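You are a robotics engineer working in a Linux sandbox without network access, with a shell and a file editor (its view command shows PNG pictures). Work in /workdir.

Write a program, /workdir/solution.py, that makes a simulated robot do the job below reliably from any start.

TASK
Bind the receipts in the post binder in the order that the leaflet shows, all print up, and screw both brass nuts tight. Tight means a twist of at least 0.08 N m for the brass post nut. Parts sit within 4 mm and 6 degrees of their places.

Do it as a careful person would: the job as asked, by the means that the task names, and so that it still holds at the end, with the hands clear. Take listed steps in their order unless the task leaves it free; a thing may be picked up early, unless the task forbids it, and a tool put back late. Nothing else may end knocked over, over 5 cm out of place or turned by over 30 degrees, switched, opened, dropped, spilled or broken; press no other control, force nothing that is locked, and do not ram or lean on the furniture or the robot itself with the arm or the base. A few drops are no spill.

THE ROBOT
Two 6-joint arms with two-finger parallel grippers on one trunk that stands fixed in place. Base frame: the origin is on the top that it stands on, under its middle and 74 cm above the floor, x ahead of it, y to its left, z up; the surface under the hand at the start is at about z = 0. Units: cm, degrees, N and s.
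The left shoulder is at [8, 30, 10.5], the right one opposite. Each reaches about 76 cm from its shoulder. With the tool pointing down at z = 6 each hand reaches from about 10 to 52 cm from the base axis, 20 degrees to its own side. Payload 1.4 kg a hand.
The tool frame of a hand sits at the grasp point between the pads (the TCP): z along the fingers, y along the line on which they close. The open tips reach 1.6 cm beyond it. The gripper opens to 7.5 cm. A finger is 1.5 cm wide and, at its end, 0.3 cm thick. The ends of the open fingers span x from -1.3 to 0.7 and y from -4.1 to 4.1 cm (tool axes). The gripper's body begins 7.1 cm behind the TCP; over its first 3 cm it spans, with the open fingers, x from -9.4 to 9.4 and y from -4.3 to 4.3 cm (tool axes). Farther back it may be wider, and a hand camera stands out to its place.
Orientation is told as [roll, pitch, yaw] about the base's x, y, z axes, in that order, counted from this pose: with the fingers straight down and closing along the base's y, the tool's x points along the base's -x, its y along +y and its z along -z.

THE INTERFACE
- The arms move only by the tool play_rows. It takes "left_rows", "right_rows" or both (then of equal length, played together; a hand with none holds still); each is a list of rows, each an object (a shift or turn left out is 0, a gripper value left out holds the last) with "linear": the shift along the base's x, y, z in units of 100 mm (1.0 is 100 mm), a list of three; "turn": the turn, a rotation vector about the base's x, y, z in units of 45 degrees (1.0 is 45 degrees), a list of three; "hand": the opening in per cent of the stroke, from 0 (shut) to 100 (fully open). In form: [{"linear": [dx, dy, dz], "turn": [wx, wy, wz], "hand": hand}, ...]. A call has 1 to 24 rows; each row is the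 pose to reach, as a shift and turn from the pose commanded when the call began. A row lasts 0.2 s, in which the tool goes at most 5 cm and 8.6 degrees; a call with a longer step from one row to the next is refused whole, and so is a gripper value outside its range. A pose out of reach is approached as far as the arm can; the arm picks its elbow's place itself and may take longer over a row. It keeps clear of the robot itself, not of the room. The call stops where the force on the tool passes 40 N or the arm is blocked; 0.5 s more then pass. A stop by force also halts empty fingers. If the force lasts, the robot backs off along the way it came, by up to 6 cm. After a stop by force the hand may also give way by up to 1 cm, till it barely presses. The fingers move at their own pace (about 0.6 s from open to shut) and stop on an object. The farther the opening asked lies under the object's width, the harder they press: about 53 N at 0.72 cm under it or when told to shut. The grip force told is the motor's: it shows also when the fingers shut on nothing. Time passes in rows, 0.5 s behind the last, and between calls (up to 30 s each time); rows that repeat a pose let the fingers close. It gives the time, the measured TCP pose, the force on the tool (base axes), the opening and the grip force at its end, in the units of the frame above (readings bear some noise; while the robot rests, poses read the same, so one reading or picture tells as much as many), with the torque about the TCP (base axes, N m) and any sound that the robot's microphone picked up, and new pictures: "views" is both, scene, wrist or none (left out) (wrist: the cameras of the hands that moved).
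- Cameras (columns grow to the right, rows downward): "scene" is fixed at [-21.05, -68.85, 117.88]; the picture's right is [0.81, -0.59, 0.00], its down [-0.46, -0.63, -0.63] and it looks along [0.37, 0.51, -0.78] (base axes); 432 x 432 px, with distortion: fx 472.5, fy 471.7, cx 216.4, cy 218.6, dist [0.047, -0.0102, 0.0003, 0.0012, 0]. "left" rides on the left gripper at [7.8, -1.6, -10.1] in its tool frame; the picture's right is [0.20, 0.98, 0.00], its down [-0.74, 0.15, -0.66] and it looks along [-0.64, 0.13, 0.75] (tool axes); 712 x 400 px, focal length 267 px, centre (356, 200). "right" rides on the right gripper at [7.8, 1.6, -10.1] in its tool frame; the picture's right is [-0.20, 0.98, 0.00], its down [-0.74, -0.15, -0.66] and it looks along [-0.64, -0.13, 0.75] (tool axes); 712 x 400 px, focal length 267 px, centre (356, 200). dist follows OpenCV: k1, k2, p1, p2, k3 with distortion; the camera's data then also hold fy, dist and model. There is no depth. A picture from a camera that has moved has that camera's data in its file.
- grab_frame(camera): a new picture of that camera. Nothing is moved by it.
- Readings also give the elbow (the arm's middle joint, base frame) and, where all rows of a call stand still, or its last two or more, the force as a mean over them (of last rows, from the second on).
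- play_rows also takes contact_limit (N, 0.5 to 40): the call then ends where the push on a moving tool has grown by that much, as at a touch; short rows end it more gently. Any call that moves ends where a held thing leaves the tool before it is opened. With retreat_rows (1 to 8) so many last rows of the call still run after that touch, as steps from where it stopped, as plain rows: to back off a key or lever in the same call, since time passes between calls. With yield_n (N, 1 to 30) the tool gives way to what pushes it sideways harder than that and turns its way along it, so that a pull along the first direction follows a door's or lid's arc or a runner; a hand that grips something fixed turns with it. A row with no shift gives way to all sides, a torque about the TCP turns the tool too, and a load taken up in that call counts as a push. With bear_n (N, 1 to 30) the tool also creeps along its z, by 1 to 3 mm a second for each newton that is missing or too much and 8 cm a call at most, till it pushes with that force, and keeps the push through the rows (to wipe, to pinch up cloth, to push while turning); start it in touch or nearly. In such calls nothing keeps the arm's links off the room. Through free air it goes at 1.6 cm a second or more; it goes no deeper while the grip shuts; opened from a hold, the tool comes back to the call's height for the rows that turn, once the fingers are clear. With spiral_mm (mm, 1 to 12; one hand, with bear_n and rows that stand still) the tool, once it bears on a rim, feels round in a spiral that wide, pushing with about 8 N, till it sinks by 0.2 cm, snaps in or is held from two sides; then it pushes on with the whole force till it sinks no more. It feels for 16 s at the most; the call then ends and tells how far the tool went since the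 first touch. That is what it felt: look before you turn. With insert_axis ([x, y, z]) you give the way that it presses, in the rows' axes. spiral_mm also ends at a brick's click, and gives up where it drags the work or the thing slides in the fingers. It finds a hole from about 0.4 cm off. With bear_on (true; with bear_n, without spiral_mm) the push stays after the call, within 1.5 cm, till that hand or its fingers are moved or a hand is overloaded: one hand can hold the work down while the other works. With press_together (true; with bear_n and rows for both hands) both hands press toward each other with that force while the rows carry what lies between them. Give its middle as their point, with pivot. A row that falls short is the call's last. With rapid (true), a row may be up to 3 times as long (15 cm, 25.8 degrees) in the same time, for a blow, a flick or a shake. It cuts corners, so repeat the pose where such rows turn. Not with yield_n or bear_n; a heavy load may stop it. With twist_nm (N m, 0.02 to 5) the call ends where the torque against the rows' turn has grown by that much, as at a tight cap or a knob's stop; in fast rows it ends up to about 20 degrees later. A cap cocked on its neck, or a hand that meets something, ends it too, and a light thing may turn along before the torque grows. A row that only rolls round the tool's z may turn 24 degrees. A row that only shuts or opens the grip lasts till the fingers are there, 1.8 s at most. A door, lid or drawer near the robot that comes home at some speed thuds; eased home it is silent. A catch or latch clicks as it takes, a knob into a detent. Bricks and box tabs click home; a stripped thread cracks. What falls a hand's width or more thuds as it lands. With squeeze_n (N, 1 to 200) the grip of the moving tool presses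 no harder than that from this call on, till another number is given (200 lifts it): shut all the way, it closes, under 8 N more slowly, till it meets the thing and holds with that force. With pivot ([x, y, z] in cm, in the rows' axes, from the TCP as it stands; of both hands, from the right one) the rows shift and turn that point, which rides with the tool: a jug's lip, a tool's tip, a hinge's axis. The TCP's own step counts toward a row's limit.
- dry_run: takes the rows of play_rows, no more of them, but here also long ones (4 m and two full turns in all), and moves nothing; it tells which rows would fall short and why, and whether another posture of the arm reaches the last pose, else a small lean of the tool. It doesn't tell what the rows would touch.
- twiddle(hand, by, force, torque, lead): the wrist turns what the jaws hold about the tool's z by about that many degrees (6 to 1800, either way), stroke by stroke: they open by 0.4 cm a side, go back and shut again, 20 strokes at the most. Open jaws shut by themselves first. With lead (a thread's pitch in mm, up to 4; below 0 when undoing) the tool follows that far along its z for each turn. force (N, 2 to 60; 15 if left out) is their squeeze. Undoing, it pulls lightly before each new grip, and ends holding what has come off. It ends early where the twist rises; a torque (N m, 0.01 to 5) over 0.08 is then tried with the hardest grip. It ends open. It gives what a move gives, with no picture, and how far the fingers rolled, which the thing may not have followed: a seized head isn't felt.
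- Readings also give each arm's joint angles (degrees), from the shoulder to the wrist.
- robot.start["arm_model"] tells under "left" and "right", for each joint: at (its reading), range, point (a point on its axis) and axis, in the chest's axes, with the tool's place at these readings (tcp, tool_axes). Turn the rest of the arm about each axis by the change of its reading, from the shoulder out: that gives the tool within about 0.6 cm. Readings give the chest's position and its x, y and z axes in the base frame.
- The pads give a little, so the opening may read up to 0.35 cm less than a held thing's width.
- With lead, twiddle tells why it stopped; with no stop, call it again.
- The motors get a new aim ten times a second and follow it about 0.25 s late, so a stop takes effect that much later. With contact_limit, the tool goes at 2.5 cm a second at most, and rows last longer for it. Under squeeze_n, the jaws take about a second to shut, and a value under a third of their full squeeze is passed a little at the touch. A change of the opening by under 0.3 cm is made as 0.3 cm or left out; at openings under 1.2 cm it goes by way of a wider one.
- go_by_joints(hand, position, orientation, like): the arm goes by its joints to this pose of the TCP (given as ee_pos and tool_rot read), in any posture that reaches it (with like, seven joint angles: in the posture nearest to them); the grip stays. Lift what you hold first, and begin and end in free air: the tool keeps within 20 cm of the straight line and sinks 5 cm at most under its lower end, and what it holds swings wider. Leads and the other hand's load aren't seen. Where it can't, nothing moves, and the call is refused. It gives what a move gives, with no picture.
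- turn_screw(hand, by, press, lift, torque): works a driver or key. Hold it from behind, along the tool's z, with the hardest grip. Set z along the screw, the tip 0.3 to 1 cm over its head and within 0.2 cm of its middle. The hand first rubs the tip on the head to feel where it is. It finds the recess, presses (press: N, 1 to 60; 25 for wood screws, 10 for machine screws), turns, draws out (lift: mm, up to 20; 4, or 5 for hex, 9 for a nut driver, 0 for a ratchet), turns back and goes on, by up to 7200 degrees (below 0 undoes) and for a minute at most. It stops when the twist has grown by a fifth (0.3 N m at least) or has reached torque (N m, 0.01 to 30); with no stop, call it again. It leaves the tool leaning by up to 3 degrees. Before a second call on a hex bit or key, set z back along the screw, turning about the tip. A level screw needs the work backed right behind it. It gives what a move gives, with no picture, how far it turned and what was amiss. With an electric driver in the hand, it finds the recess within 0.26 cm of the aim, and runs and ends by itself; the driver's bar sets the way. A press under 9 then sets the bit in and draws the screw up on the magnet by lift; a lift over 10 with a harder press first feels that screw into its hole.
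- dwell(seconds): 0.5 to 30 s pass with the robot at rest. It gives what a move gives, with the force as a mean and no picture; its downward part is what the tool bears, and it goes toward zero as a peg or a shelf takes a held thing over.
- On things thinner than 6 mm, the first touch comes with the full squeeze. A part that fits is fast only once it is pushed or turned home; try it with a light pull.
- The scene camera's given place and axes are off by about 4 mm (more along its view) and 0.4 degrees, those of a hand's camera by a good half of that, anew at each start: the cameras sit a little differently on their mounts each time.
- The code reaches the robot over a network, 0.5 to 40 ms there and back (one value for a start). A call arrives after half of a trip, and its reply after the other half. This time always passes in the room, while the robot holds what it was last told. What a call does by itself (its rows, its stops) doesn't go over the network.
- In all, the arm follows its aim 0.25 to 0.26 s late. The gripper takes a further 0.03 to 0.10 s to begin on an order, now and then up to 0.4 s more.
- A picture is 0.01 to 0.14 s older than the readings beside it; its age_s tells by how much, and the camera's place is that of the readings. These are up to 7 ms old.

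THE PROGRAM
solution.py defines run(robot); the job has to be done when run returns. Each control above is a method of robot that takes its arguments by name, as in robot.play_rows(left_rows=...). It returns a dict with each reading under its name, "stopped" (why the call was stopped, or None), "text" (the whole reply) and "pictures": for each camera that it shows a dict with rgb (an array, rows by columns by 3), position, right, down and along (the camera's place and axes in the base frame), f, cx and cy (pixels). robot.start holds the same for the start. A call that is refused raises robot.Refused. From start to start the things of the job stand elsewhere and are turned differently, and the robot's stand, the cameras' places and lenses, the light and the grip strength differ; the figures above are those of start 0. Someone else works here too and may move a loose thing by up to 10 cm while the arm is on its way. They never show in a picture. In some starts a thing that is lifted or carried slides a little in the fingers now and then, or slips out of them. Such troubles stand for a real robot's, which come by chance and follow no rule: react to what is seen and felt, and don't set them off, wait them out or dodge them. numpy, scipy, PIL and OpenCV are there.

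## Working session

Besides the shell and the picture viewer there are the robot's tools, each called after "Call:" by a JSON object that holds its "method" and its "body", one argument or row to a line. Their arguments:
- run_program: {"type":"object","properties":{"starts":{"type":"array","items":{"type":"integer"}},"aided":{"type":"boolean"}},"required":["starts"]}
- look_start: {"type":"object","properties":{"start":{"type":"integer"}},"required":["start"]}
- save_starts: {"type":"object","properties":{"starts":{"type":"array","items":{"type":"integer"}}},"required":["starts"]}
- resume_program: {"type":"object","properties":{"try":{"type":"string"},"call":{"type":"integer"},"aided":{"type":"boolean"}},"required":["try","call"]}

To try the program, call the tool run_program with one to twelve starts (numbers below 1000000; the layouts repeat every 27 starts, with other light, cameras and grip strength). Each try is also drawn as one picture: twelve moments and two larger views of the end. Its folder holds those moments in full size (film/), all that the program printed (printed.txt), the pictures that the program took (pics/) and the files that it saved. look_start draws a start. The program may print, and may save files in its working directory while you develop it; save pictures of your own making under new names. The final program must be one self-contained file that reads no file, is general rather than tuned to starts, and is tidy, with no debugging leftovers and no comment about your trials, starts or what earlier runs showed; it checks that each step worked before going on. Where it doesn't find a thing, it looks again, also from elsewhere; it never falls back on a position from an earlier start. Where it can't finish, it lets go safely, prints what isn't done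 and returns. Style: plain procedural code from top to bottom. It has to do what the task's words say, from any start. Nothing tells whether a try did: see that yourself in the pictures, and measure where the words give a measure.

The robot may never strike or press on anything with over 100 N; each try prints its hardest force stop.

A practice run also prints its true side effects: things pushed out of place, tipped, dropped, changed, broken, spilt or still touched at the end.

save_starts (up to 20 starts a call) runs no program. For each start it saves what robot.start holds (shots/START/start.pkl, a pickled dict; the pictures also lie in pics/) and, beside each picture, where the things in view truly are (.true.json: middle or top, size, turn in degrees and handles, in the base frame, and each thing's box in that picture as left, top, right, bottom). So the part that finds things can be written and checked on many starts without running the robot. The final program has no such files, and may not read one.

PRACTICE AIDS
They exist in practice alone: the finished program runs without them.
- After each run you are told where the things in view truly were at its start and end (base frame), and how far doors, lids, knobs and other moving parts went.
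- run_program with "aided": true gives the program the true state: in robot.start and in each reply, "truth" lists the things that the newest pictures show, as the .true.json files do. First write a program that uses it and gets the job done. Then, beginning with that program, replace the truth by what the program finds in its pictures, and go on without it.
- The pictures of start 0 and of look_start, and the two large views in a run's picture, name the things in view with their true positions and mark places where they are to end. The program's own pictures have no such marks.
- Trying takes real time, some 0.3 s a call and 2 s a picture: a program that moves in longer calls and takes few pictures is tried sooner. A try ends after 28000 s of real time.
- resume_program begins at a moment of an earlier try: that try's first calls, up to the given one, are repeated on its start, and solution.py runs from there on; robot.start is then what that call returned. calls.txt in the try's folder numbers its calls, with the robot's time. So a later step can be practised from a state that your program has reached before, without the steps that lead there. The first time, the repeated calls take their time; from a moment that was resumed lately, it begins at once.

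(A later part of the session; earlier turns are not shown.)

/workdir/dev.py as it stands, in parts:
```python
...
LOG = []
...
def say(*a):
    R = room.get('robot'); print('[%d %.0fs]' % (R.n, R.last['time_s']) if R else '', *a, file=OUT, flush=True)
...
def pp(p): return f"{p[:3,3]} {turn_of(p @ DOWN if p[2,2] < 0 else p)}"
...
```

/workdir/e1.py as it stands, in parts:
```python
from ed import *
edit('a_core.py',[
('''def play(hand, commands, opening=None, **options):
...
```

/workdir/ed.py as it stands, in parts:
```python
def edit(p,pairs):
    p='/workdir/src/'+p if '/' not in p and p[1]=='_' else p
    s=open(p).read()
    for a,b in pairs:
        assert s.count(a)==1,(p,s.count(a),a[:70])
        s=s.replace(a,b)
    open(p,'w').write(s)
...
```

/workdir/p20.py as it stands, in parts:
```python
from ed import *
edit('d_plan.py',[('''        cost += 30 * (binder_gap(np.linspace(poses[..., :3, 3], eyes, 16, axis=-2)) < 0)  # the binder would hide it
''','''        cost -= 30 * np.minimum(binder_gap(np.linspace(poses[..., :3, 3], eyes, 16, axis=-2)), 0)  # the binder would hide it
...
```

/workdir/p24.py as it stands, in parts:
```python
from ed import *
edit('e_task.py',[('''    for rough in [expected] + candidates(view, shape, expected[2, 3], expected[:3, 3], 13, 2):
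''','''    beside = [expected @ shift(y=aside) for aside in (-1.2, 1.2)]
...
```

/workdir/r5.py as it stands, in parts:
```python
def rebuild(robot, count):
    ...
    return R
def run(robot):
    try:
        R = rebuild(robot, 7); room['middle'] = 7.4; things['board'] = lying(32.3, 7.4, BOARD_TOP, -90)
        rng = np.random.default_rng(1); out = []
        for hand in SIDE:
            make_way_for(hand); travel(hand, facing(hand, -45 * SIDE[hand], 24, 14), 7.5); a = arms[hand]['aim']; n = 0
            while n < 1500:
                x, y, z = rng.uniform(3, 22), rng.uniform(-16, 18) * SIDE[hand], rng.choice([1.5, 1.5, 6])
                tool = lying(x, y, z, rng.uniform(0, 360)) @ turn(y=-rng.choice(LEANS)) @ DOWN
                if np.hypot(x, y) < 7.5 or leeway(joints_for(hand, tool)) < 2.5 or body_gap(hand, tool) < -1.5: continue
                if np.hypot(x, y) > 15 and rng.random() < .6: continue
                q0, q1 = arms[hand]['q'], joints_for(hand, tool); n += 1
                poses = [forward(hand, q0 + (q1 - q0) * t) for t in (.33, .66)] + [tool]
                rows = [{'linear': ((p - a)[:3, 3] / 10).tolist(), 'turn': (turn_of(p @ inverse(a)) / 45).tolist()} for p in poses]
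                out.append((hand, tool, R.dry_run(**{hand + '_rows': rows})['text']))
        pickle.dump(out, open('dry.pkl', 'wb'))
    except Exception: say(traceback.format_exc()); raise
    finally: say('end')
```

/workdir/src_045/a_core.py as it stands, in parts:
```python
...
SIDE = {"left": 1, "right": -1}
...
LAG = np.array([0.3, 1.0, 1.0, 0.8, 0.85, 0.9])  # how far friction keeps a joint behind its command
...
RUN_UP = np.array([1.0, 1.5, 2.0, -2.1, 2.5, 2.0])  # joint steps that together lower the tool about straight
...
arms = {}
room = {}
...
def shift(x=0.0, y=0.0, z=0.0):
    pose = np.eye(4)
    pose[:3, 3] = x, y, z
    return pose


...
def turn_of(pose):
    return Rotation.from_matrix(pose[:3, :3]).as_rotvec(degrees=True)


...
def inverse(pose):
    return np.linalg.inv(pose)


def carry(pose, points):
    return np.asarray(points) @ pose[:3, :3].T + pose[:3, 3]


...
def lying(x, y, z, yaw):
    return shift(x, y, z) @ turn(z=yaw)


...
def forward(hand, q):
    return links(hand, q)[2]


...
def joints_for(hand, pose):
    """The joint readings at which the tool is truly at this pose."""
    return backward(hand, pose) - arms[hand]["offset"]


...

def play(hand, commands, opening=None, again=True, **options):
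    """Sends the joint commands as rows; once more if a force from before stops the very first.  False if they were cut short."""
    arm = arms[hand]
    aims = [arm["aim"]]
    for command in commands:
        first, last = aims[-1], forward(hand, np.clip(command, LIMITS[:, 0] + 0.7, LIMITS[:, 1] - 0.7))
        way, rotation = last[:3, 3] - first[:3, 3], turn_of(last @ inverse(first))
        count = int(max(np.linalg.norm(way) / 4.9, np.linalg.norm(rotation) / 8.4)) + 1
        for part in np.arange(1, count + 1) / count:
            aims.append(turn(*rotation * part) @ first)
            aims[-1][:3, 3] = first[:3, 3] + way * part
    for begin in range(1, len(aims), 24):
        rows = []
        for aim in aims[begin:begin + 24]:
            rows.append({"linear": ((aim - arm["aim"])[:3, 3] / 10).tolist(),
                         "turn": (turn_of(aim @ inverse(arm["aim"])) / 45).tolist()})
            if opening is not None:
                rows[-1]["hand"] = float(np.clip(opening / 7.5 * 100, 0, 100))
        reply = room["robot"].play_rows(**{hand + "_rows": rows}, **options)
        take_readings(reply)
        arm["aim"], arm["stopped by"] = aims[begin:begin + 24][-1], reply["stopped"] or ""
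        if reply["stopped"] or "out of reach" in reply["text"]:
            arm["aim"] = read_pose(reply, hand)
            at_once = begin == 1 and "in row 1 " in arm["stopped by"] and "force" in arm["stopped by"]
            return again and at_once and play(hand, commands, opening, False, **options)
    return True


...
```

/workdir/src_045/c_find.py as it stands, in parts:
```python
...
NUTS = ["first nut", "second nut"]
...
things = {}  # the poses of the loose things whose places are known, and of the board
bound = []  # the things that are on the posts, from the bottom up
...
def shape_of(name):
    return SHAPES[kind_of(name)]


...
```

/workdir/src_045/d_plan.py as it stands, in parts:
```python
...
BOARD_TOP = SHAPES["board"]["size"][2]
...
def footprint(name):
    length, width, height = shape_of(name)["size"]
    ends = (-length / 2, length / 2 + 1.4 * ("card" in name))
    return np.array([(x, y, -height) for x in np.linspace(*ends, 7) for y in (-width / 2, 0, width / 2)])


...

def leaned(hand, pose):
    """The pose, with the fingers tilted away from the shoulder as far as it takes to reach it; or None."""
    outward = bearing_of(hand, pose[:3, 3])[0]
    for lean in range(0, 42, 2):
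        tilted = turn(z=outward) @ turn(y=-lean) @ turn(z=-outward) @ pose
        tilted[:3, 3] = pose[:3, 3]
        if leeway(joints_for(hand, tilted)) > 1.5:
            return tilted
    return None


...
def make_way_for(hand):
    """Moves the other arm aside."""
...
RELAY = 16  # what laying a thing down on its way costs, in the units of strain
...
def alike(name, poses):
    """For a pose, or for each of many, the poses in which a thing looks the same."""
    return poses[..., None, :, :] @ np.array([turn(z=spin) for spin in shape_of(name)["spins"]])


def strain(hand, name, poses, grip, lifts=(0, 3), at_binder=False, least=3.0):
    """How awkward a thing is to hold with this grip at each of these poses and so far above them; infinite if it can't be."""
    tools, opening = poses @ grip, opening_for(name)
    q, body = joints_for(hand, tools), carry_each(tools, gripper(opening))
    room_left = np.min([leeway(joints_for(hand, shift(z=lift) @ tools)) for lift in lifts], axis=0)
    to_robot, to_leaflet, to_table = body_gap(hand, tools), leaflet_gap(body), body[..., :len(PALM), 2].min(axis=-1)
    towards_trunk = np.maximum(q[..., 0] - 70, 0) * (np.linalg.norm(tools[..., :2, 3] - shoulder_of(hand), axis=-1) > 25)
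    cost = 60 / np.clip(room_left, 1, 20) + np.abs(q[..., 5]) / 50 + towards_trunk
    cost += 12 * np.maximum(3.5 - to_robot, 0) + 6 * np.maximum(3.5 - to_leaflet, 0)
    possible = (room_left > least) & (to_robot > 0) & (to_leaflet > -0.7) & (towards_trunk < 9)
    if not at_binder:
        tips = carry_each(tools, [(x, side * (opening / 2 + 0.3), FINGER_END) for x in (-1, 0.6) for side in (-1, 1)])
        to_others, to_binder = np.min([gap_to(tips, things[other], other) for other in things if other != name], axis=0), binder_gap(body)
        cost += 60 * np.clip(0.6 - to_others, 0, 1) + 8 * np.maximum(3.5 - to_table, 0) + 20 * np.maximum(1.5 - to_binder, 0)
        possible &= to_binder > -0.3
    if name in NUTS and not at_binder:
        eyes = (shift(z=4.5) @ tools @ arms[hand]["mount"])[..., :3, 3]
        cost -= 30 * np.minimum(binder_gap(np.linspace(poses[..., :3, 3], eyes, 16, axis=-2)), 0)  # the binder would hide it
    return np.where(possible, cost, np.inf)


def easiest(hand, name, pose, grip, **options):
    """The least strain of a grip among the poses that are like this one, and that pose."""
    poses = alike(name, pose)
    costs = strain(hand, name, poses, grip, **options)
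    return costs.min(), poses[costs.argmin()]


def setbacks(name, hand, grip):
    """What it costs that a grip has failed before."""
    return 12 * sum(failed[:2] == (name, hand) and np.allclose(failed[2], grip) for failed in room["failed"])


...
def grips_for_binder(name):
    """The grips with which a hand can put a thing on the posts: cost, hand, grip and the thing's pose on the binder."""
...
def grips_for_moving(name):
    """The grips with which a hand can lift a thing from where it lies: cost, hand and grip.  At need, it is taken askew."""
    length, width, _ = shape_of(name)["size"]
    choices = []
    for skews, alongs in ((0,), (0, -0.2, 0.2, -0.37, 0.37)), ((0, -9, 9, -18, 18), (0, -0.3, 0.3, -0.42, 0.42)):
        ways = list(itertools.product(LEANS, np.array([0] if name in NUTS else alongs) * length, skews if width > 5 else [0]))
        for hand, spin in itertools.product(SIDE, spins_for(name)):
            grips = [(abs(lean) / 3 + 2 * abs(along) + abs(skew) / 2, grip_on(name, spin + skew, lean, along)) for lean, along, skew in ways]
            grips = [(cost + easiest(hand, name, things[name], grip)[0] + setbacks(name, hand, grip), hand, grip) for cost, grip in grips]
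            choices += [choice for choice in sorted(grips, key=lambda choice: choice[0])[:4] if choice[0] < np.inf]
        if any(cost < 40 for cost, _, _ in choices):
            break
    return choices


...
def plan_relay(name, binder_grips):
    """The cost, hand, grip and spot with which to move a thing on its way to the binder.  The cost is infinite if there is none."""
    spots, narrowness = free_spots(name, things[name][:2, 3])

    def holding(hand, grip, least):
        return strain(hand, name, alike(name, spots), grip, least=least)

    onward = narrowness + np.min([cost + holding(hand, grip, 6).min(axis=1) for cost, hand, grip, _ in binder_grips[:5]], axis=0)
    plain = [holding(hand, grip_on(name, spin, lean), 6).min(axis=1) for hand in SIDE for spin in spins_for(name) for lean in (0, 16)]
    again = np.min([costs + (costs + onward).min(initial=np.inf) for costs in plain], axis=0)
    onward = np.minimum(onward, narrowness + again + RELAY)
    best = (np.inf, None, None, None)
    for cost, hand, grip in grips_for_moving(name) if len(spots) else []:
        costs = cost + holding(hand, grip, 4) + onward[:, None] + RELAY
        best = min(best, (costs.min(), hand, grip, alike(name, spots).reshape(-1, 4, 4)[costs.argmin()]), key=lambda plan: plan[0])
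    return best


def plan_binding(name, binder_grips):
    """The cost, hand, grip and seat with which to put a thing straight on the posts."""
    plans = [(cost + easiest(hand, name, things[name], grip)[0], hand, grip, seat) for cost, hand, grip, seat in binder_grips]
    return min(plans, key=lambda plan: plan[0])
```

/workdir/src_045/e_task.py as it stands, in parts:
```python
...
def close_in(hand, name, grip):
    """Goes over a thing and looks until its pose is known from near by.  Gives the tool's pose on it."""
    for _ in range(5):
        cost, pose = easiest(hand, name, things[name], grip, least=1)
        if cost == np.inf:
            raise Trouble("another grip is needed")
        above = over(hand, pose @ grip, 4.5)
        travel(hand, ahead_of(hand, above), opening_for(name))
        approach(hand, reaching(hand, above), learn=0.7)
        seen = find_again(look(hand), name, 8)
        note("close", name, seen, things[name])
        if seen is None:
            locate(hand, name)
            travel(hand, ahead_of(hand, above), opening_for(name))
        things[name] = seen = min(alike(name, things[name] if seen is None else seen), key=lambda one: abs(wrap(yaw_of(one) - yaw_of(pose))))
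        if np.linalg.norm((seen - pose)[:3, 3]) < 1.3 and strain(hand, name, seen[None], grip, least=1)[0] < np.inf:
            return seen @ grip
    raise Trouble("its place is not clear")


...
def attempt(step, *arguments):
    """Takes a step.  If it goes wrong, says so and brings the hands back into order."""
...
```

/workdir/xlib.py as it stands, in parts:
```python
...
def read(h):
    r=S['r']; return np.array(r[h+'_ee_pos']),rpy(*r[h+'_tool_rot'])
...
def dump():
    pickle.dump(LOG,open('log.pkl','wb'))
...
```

```bash
cd /workdir && python3 - <<'E'
from ed import edit
edit('a_core.py',[('''def play(hand, commands, opening=None, again=True, **options):''','''def row_to(hand, aim):
    last = arms[hand]["aim"]
    return {"linear": ((aim - last)[:3, 3] / 10).tolist(), "turn": (turn_of(aim @ inverse(last)) / 45).tolist()}


def play(hand, commands, opening=None, again=True, **options):'''),
('''        rows = []
        for aim in aims[begin:begin + 24]:
            rows.append({"linear": ((aim - arm["aim"])[:3, 3] / 10).tolist(),
                         "turn": (turn_of(aim @ inverse(arm["aim"])) / 45).tolist()})
            if opening is not None:
                rows[-1]["hand"] = float(np.clip(opening / 7.5 * 100, 0, 100))
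''','''        fingers = {} if opening is None else {"hand": float(np.clip(opening / 7.5 * 100, 0, 100))}
        rows = [dict(row_to(hand, aim), **fingers) for aim in aims[begin:begin + 24]]
''')])
edit('d_plan.py',[('''def leaned(hand, pose):''','''def is_allowed(hand, tool, margin=0.7):
    """Whether the robot would come down on a pose beside its trunk, of which it keeps clear, even if it were so much nearer."""
    outward, first = tool[:2, 3], arms[hand]["q"]
    if np.linalg.norm(outward) > 21:
        return True
    nearer = shift(*-margin * outward / np.linalg.norm(outward)) @ tool
    low, high = joints_for(hand, nearer), joints_for(hand, shift(z=4.5) @ nearer)
    for last in (low + np.sign(RUN_UP) * LAG, low - RUN_UP - np.sign(RUN_UP) * LAG, high - RUN_UP):
        rows = [row_to(hand, forward(hand, first + (last - first) * part)) for part in (0.33, 0.67, 1)]
        answer = room["robot"].dry_run(**{hand + "_rows": rows})["text"]
        if "robot's body" in answer and "no clear posture" in answer:
            return False
    return True


def leaned(hand, pose):'''),
('''at_binder=False, least=3.0):''','''at_binder=False, least=3.0, slack=0.0):'''),
('''(to_robot > 0) & (to_leaflet > -0.7) & (towards_trunk < 9)''','''(to_robot > -slack) & (to_leaflet > -0.7) & (towards_trunk < 9 + 2 * slack)'''),
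('''def setbacks(name, hand, grip):''','''def way_to_take(hand, name, grip, margin=0.7, **options):
    """The least strain of a grip on a thing as it lies, among the ways round that the robot allows, and the thing's pose for that."""
    poses = alike(name, things[name])
    costs = strain(hand, name, poses, grip, **options)
    for index in np.argsort(costs, kind="stable"):
        if costs[index] < np.inf and is_allowed(hand, poses[index] @ grip, margin):
            return costs[index], poses[index]
    return np.inf, None


def setbacks(name, hand, grip):'''),
('''            choices += [choice for choice in sorted(grips, key=lambda choice: choice[0])[:4] if choice[0] < np.inf]
''','''            grips = sorted([choice for choice in grips if choice[0] < np.inf], key=lambda choice: choice[0])
            choices += itertools.islice((choice for choice in grips if way_to_take(hand, name, choice[2])[0] < np.inf), 4)
'''),
('''        best = min(best, (costs.min(), hand, grip, alike(name, spots).reshape(-1, 4, 4)[costs.argmin()]), key=lambda plan: plan[0])
''','''        for index in np.argsort(costs, axis=None, kind="stable")[:40]:
            spot = alike(name, spots).reshape(-1, 4, 4)[index]
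            if costs.flat[index] < best[0] and is_allowed(hand, spot @ grip):
                best = (costs.flat[index], hand, grip, spot)
'''),
('''    plans = [(cost + easiest(hand, name, things[name], grip)[0], hand''','''    plans = [(cost + way_to_take(hand, name, grip)[0], hand''')])
edit('e_task.py',[('''        cost, pose = easiest(hand, name, things[name], grip, least=1)
''','''        cost, pose = way_to_take(hand, name, grip, margin=0, least=1, slack=1.5)
'''),('''seen[None], grip, least=1)[0]''','''seen[None], grip, least=1, slack=1.5)[0]''')])
s=open('r4.py').read()
head=s[:s.index('def run(robot)')]
open('r5.py','w').write(head+'''def run(robot):
    try:
        R = rebuild(robot, 7); room['middle'] = 7.4; things['board'] = lying(32.3, 7.4, BOARD_TOP, -90)
        rng = np.random.default_rng(1); calls = [0]; ask = R.r.dry_run
        for k, t in dict(a=(19.3, 29, 1.5, -8), b=(53.2, -32.8, .9, -162)).items(): things[{'a': 'yellow card', 'b': 'yellow bundle'}[k]] = lying(*t)
        for hand in SIDE: make_way_for(hand)
        n = 0
        while n < 40:
            name = 'red bundle' if n < 28 else NUTS[0]
            r, a = rng.uniform(8.5, 15), rng.uniform(-1.1, 1.1)
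            pose = lying(r * np.cos(a), r * np.sin(a), shape_of(name)['size'][2], rng.uniform(-180, 180))
            if np.hypot(*carry(pose, footprint(name))[:, :2].T).min() < 6.3: continue
            n += 1; things.pop('red bundle', 0); things[name] = pose; t0 = time.process_time()
            grips = grips_for_binder(name); cost, hand, grip, seat = plan_binding(name, grips)
            plan = plan_relay(name, grips) if cost > grips[0][0] + RELAY + 9 else (np.inf,)
            say(name, pp(pose), 'direct %.0f' % cost, 'relay %.0f' % plan[0], *((plan[1], pp(plan[3])) if plan[0] < np.inf else ()), 'cpu %.1f' % (time.process_time() - t0))
    except Exception: say(traceback.format_exc()); raise
    finally: say('end')
''')
E
./mk r5.py
```

```text
(no output)
```

Call:
{"method": "resume_program", "body": {
  "try": "046_start564",
  "call": 251
}}

```text
start 564: the program ran to its end; ended at 573 s after 1386 calls; force stops 0; side effects: none; picture: runs/049_start564/film.png
truly, at the start (base frame, cm): green tab card middle [20.6, 37.3, 1.4], turned -8.0 degrees; green banded receipt bundle middle [50.8, -19.7, 0.5], turned 172.0 degrees; orange tab card middle [47.2, 31.8, 1.4], turned 0.0 degrees; orange banded receipt bundle middle [35.9, -10.6, 0.5], turned 51.0 degrees; blue tab card middle [18.1, 20.3, 1.4], turned -8.0 degrees; blue banded receipt bundle middle [23.3, -32.3, 0.5], turned 130.0 degrees; red tab card middle [47.2, 23.2, 1.4], turned 0.0 degrees; red banded receipt bundle middle [15.1, -1.0, 0.5], turned 102.0 degrees; yellow tab card middle [19.4, 28.8, 1.4], turned -8.0 degrees; yellow banded receipt bundle middle [53.2, -32.8, 0.5], turned -162.0 degrees; binder front cover middle [46.5, 40.4, 1.6], turned 0.0 degrees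; steel clamp strip middle [50.4, 10.5, 1.6], turned -82.0 degrees; brass post nut middle [19.2, -19.2, 0.7], turned 153.0 degrees; brass post nut middle [40.9, -35.7, 0.7], turned 130.0 degrees; card rest middle [46.5, 31.8, 0.7], turned -90.0 degrees; card rest middle [18.7, 28.9, 0.7], turned -98.0 degrees
truly, at the end (base frame, cm): green tab card middle [32.3, 7.4, 0.8], turned -90.0 degrees; green banded receipt bundle middle [32.5, 7.9, 1.3], turned -90.0 degrees; orange banded receipt bundle middle [32.3, 8.0, 2.4], turned -90.0 degrees; blue tab card middle [32.3, 7.4, 3.0], turned -91.0 degrees; blue banded receipt bundle middle [32.4, 8.0, 3.5], turned -90.0 degrees; red tab card middle [32.3, 7.3, 4.0], turned -90.0 degrees; red banded receipt bundle middle [15.1, -1.0, 0.5], turned 102.0 degrees; yellow tab card middle [19.3, 29.0, 1.4], turned -8.0 degrees; yellow banded receipt bundle middle [53.2, -32.8, 0.5], turned -162.0 degrees; binder front cover middle [46.5, 40.4, 1.6], turned 0.0 degrees; steel clamp strip middle [50.4, 10.5, 1.6], turned -82.0 degrees; brass post nut middle [40.9, -35.7, 0.7], turned 130.0 degrees; small black stamp middle [23.0, 56.5, 2.9], turned -83.0 degrees; black gear middle [25.5, -53.0, 1.0], turned -90.0 degrees; small red stamp middle [30.5, 56.5, 2.9], turned -83.0 degrees; card rest middle [18.6, 29.1, 0.7], turned -98.0 degrees
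```

```bash
cd /workdir && cut -c1-170 runs/049_start564/notes.txt | sed 's/\[ *-\?0\. *-\?0\. */[/g; s/  */ /g' | head -50
```

```text
[3 510s] mount left [-0.01 0.08 0.26 -0.1 -0.04 -0.01]
[6 512s] mount right [ 0.05 -0.05 0.34 0.06 -0.03 -0.05]
[29 517s] red bundle [13.43 -5.9 0.9 ] [-27.6] direct 15 relay inf cpu 0.1
[41 517s] red bundle [13.6 -2.75 0.9 ] [17.85] direct 12 relay inf cpu 0.1
[124 517s] red bundle [8.57 6.31 0.9 ] [-70.85] direct inf relay 69 left [18. 3.4 0.9] [-80.] cpu 2.8
[136 517s] red bundle [12.98 7. 0.9 ] [14.84] direct 12 relay inf cpu 0.1
[170 517s] red bundle [ 7.87 -8.87 0.9 ] [44.46] direct inf relay 47 right [16. -6.6 0.9] [0.] cpu 2.0
[209 517s] red bundle [13.13 3.33 0.9 ] [150.23] direct inf relay 37 left [16. 7.4 0.9] [40.] cpu 2.3
[236 517s] red bundle [11.81 0.28 0.9 ] [91.09] direct inf relay 62 left [16. 7.4 0.9] [40.] cpu 2.3
[251 517s] red bundle [10.6 -8.55 0.9 ] [108.85] direct inf relay 44 right [18. -8.6 0.9] [20.] cpu 1.8
[284 517s] red bundle [ 9.53 10.39 0.9 ] [-10.11] direct 11 relay inf cpu 0.1
[307 517s] red bundle [ 4.81 -9.09 0.9 ] [52.46] direct inf relay 62 right [18. -8.6 0.9] [20.] cpu 2.1
[339 517s] red bundle [9.75 8.87 0.9 ] [-78.52] direct 46 relay 65 left [16. 9.4 0.9] [-60.] cpu 1.4
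[374 517s] red bundle [9.44 2.99 0.9 ] [109.82] direct inf relay 61 left [16. 7.4 0.9] [-120.] cpu 1.8
[386 517s] red bundle [ 10.61 -10.27 0.9 ] [-6.4] direct 20 relay inf cpu 0.1
[398 517s] red bundle [14.11 -2.42 0.9 ] [32.22] direct 13 relay inf cpu 0.1
[411 517s] red bundle [ 9.18 10.41 0.9 ] [57.73] direct inf relay 42 left [16. 11.4 0.9] [40.] cpu 1.6
[426 517s] red bundle [ 7.95 -11.41 0.9 ] [117.18] direct inf relay 49 right [18. -8.6 0.9] [20.] cpu 1.3
[444 517s] red bundle [ 9.88 -8.44 0.9 ] [-37.35] direct 29 relay inf cpu 0.1
[471 517s] red bundle [12.46 4.39 0.9 ] [-24.76] direct 11 relay inf cpu 0.1
[498 517s] red bundle [13.54 4.05 0.9 ] [111.7] direct inf relay 39 left [16. 7.4 0.9] [40.] cpu 2.2
[530 517s] red bundle [10.67 1.03 0.9 ] [-109.33] direct 86 relay 52 left [18. 1.4 0.9] [-60.] cpu 2.0
[548 517s] red bundle [12.65 -8.02 0.9 ] [-87.53] direct 27 relay inf cpu 0.1
[599 517s] red bundle [ 8.92 -9.5 0.9 ] [-44.55] direct 35 relay 43 right [18. -0.6 0.9] [-80.] cpu 2.6
[626 517s] red bundle [12.19 8.42 0.9 ] [104.81] direct inf relay 36 left [16. 9.4 0.9] [-140.] cpu 2.3
[665 517s] red bundle [13.13 2.85 0.9 ] [150.37] direct inf relay 37 left [16. 7.4 0.9] [40.] cpu 2.7
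[722 517s] red bundle [ 9.42 -6.89 0.9 ] [-132.23] direct 50 relay 46 right [20. -6.6 0.9] [-80.] cpu 2.4
[776 517s] red bundle [9.55 6.92 0.9 ] [-73.8] direct 46 relay 63 left [18. 7.4 0.9] [-60.] cpu 2.0
[797 517s] red bundle [13.48 0.76 0.9 ] [-126.34] direct 32 relay inf cpu 0.1
[836 517s] red bundle [14.43 -3.17 0.9 ] [-73.72] direct 16 relay inf cpu 0.1
[869 517s] first nut [ 9.49 -10.3 1.3 ] [84.09] direct 21 relay inf cpu 0.1
[910 517s] first nut [ 9.45 -2.28 1.3 ] [-96.52] direct 20 relay inf cpu 0.1
[955 517s] first nut [13.56 -3.35 1.3 ] [170.89] direct 12 relay inf cpu 0.2
[1001 517s] first nut [11.44 5.19 1.3 ] [7.75] direct 11 relay inf cpu 0.2
[1040 517s] first nut [10.23 -2.39 1.3 ] [158.74] direct 17 relay inf cpu 0.1
[1122 517s] first nut [4.67 8.62 1.3 ] [92.99] direct 42 relay 42 left [12. 7.4 1.3] [-20.] cpu 2.7
[1171 517s] first nut [10.32 3.32 1.3 ] [-42.85] direct 14 relay inf cpu 0.2
[1218 517s] first nut [10.98 0.09 1.3 ] [-173.98] direct 14 relay inf cpu 0.1
[1260 517s] first nut [ 5.95 10.08 1.3 ] [-77.23] direct 14 relay inf cpu 0.1
[1307 517s] first nut [13.26 -1.68 1.3 ] [-104.66] direct 11 relay inf cpu 0.1
[1341 517s] first nut [ 6.99 -12.57 1.3 ] [-70.74] direct 27 relay inf cpu 0.1
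[1386 517s] first nut [12.99 -7.49 1.3 ] [125.66] direct 15 relay inf cpu 0.1
[1386 517s] end
```

```bash
cd /workdir && python3 - <<'E'
s=open('r4.py').read()
head=s[:s.index('def run(robot)')]
open('r5.py','w').write(head+'''def run(robot):
    try:
        R = rebuild(robot, 7); name = 'red bundle'
        room['middle'] = 7.4; things['board'] = lying(32.3, 7.4, BOARD_TOP, -90); things[name] = lying(15.1, -1.0, 0.9, 102)
        for _ in range(12):
            if name not in bound: attempt(bind, name)
        say(bound[-1])
    except Exception: say(traceback.format_exc()); raise
    finally: pickle.dump(LOG, open('log.pkl', 'wb')); say('end')
''')
E
./mk r5.py
```

```text
(no output)
```

Call:
{"method": "resume_program", "body": {
  "try": "046_start564",
  "call": 251,
  "aided": true
}}

```text
start 564: the program ran to its end; ended at 663 s after 196 calls; force stops 0; side effects: none; picture: runs/050_start564/film.png
truly, at the start (base frame, cm): green tab card middle [20.6, 37.3, 1.4], turned -8.0 degrees; green banded receipt bundle middle [50.8, -19.7, 0.5], turned 172.0 degrees; orange tab card middle [47.2, 31.8, 1.4], turned 0.0 degrees; orange banded receipt bundle middle [35.9, -10.6, 0.5], turned 51.0 degrees; blue tab card middle [18.1, 20.3, 1.4], turned -8.0 degrees; blue banded receipt bundle middle [23.3, -32.3, 0.5], turned 130.0 degrees; red tab card middle [47.2, 23.2, 1.4], turned 0.0 degrees; red banded receipt bundle middle [15.1, -1.0, 0.5], turned 102.0 degrees; yellow tab card middle [19.4, 28.8, 1.4], turned -8.0 degrees; yellow banded receipt bundle middle [53.2, -32.8, 0.5], turned -162.0 degrees; binder front cover middle [46.5, 40.4, 1.6], turned 0.0 degrees; steel clamp strip middle [50.4, 10.5, 1.6], turned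 -82.0 degrees; brass post nut middle [19.2, -19.2, 0.7], turned 153.0 degrees; brass post nut middle [40.9, -35.7, 0.7], turned 130.0 degrees; card rest middle [46.5, 31.8, 0.7], turned -90.0 degrees; card rest middle [18.7, 28.9, 0.7], turned -98.0 degrees
truly, at the end (base frame, cm): green tab card middle [32.3, 7.4, 0.8], turned -90.0 degrees; green banded receipt bundle middle [32.5, 7.9, 1.3], turned -90.0 degrees; orange tab card middle [32.4, 7.4, 1.9], turned -90.0 degrees; orange banded receipt bundle middle [32.3, 8.0, 2.4], turned -90.0 degrees; blue tab card middle [32.3, 7.4, 3.0], turned -91.0 degrees; blue banded receipt bundle middle [32.4, 8.0, 3.5], turned -90.0 degrees; red tab card middle [32.3, 7.3, 4.0], turned -90.0 degrees; red banded receipt bundle middle [32.4, 8.0, 4.6], turned -90.0 degrees; yellow tab card middle [19.3, 29.0, 1.4], turned -9.0 degrees; yellow banded receipt bundle middle [53.2, -32.8, 0.5], turned -162.0 degrees; steel clamp strip middle [50.4, 10.5, 1.6], turned -82.0 degrees; brass post nut middle [40.9, -35.7, 0.7], turned 130.0 degrees; binder back board middle [32.4, 7.4, 4.1], turned -90.0 degrees; black gear middle [25.5, -53.0, 1.0], turned -90.0 degrees; bar rest middle [50.4, 10.5, 0.7], turned -82.0 degrees; blue gear middle [33.5, -53.0, 0.9], turned -90.0 degrees
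red bundle - it is not where it was
```

```bash
cd /workdir; cut -c1-200 runs/050_start564/notes.txt | sed 's/\[ *-\?0\. *-\?0\. */[/g; s/  */ /g' | head -50
```

```text
[3 510s] mount left [-0.01 0.08 0.26 -0.1 -0.04 -0.01]
[6 512s] mount right [ 0.05 -0.05 0.34 0.06 -0.03 -0.05]
[37 526s] == relay red bundle left flip lean -0 along 0 [16. 7.4 0.9] [40.] from [13.54 -1.43 0.97] [102.26] 0
[43 532s] close red bundle None T[9.6, 3.0] y103.0 t0 z[0.0, 0.9]
[45 534s] TROUBLE red bundle it is not where it was
[107 566s] == relay red bundle left flip lean -10 along -6 [16. 11.4 0.9] [-140.] from [8.68 2.44 0.87] [103.3] 0
[113 574s] close red bundle [ 0.17 0.94 -0.01] [-0.14] T[9.6, 3.0] y103.0 t0 z[0.0, 0.9]
[116 580s] gripped [ 0.02 -0.23 0.06] F [1.2, -2.4, 4.6] T [-0.09, 0.23, -0.02] w 5.66 g 51.0
[118 582s] held red bundle ag 1.00 seen 0.44 d [ 0.09 -0.74 -0.02] [-0.6 0.43 -8.17] T[9.7, 2.9] y103.0 t0 z[4.0, 5.0] 
[149 592s] == plan red bundle left straight lean 0 along -0 [4.4] [0.] from [16. 11.4 0.9] [-140.]
[151 596s] stud [] 0.02
[151 596s] stud [0.25 0. ] 0.02
[151 596s] top red card ag 0.24 seen 1.00 d [-0.31 0.57 -0.65] [ 0.24 -0.44 0.93] T[32.3, 7.3] y-90.0 t0 z[3.9, 4.1] T[32.4, 7.4] y-90.0 t0 z[0.0, 8.3]
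[151 596s] stud [-0.25 0. ] 0.6
[151 596s] stud [ 0.25 -0.5 ] 0.5
[151 596s] top red card ag 0.90 seen 0.91 d [-0.25 -1.16 -0.6 ] [0.69 0.81 0.2 ] T[32.3, 7.3] y-90.0 t0 z[3.9, 4.1] T[32.4, 7.4] y-90.0 t0 z[0.0, 8.3]
[154 602s] stud [-0.25 -4.5 ] 0.32
[154 602s] stud [-0.75 -2.5 ] 0.42
[154 602s] top red card ag 0.87 seen 1.00 d [ 0.04 -0.04 0.16] [-0.01 1.72 0.34] T[32.3, 7.3] y-90.0 t0 z[3.9, 4.1] T[32.4, 7.4] y-90.0 t0 z[0.0, 8.3]
[154 602s] studs [-0.25 -3.18 -0.8 -2.54] [-0.14 -0.06 -0.08 -0.28]
[160 607s] close red bundle [1.51 0.76 0.91] [2.39] T[17.1, 10.8] y-139.0 t6 z[0.0, 2.3]
[166 612s] close red bundle [ 0.08 -0.01 -0.03] [-0.13] T[17.1, 10.8] y-139.0 t6 z[0.0, 2.3]
[168 616s] gripped [-0.04 0. -0.2 ] F [2.0, -0.7, 3.7] T [0.2, 0.04, -0.05] w 5.51 g 51.1
[170 617s] held red bundle ag 0.95 seen 0.91 d [ 0.01 -0.02 -0.02] [-1.39 3.18 0.31] T[17.2, 10.5] y-139.0 t5 z[4.6, 6.7] 
[172 620s] held red bundle ag 0.95 seen 0.91 d [0.02] [-0.03 0.1 0.03] T[32.0, 7.6] y-91.0 t2 z[10.7, 11.9] 
[177 632s] dip [ 0.14 -0.24] exp [ 0.05 -0.05] gap 0.70 sunk 0.06 
[179 634s] held red bundle ag 0.95 seen 0.91 d [0.01] [ 0.03 -0.16 0.03] T[32.5, 7.7] y-90.0 t1 z[9.7, 10.7] 
[184 646s] dip [ 0.15 -0.15] exp [ 0.05 -0.05] gap 0.63 sunk 0.09 
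[186 648s] held red bundle ag 0.99 seen 0.91 d [0.] [ 0.04 -0.38 0.02] T[32.6, 7.8] y-90.0 t2 z[9.6, 10.9] 
[190 657s] dip [ 0.06 -0.01] exp [ 0.05 -0.05] gap 0.53 sunk 1.01 
[191 659s] press red bundle 1.2 2.33
[192 659s] held red bundle ag 0.95 seen 0.91 d [-0.] [02 0. ] T[32.4, 8.0] y-90.0 t5 z[5.4, 7.6] 
[192 659s] stud [-0.25 -2.75] 0.42
[192 659s] stud [-0.25 -1.75] 0.42
[193 660s] lowered [-0.04 -0.04 -0.01] F [6.0, -5.5, 0.8] T [-0.02, 0.08, 0.12] w 5.51 g 50.6
[196 663s] stud [25] 0.33
[196 663s] stud [-0.5 -0.25] 0.34
[196 663s] top red bundle ag 0.90 seen 0.99 d [0.07 0.15 0.11] [ 0.87 -1.04 0.29] T[32.4, 8.0] y-90.0 t0 z[4.1, 5.0] T[32.4, 7.4] y-90.0 t0 z[0.0, 8.3]
[196 663s] studs [-0.44 -1.12 -0.79 -0.02] [-0.06 -0.06 0.05 -0.11]
[196 663s] red bundle
[196 663s] end
```

```bash
cd /workdir && ./mkfinal && python3 lint.py | cut -c1-200 && cp solution.py solution_051.py
```

```text
1943 lines
unused top ['run']
twice []
longest 146 lines 1943
[]
['def footprint(name):', 'points = gripper() if arm["holds"] is None else np.vstack([gripper(), carry(arm["grasped"], footprint(arm["holds"]))])', 'points = carry_each(spots, footprint(name))', 'view,
```

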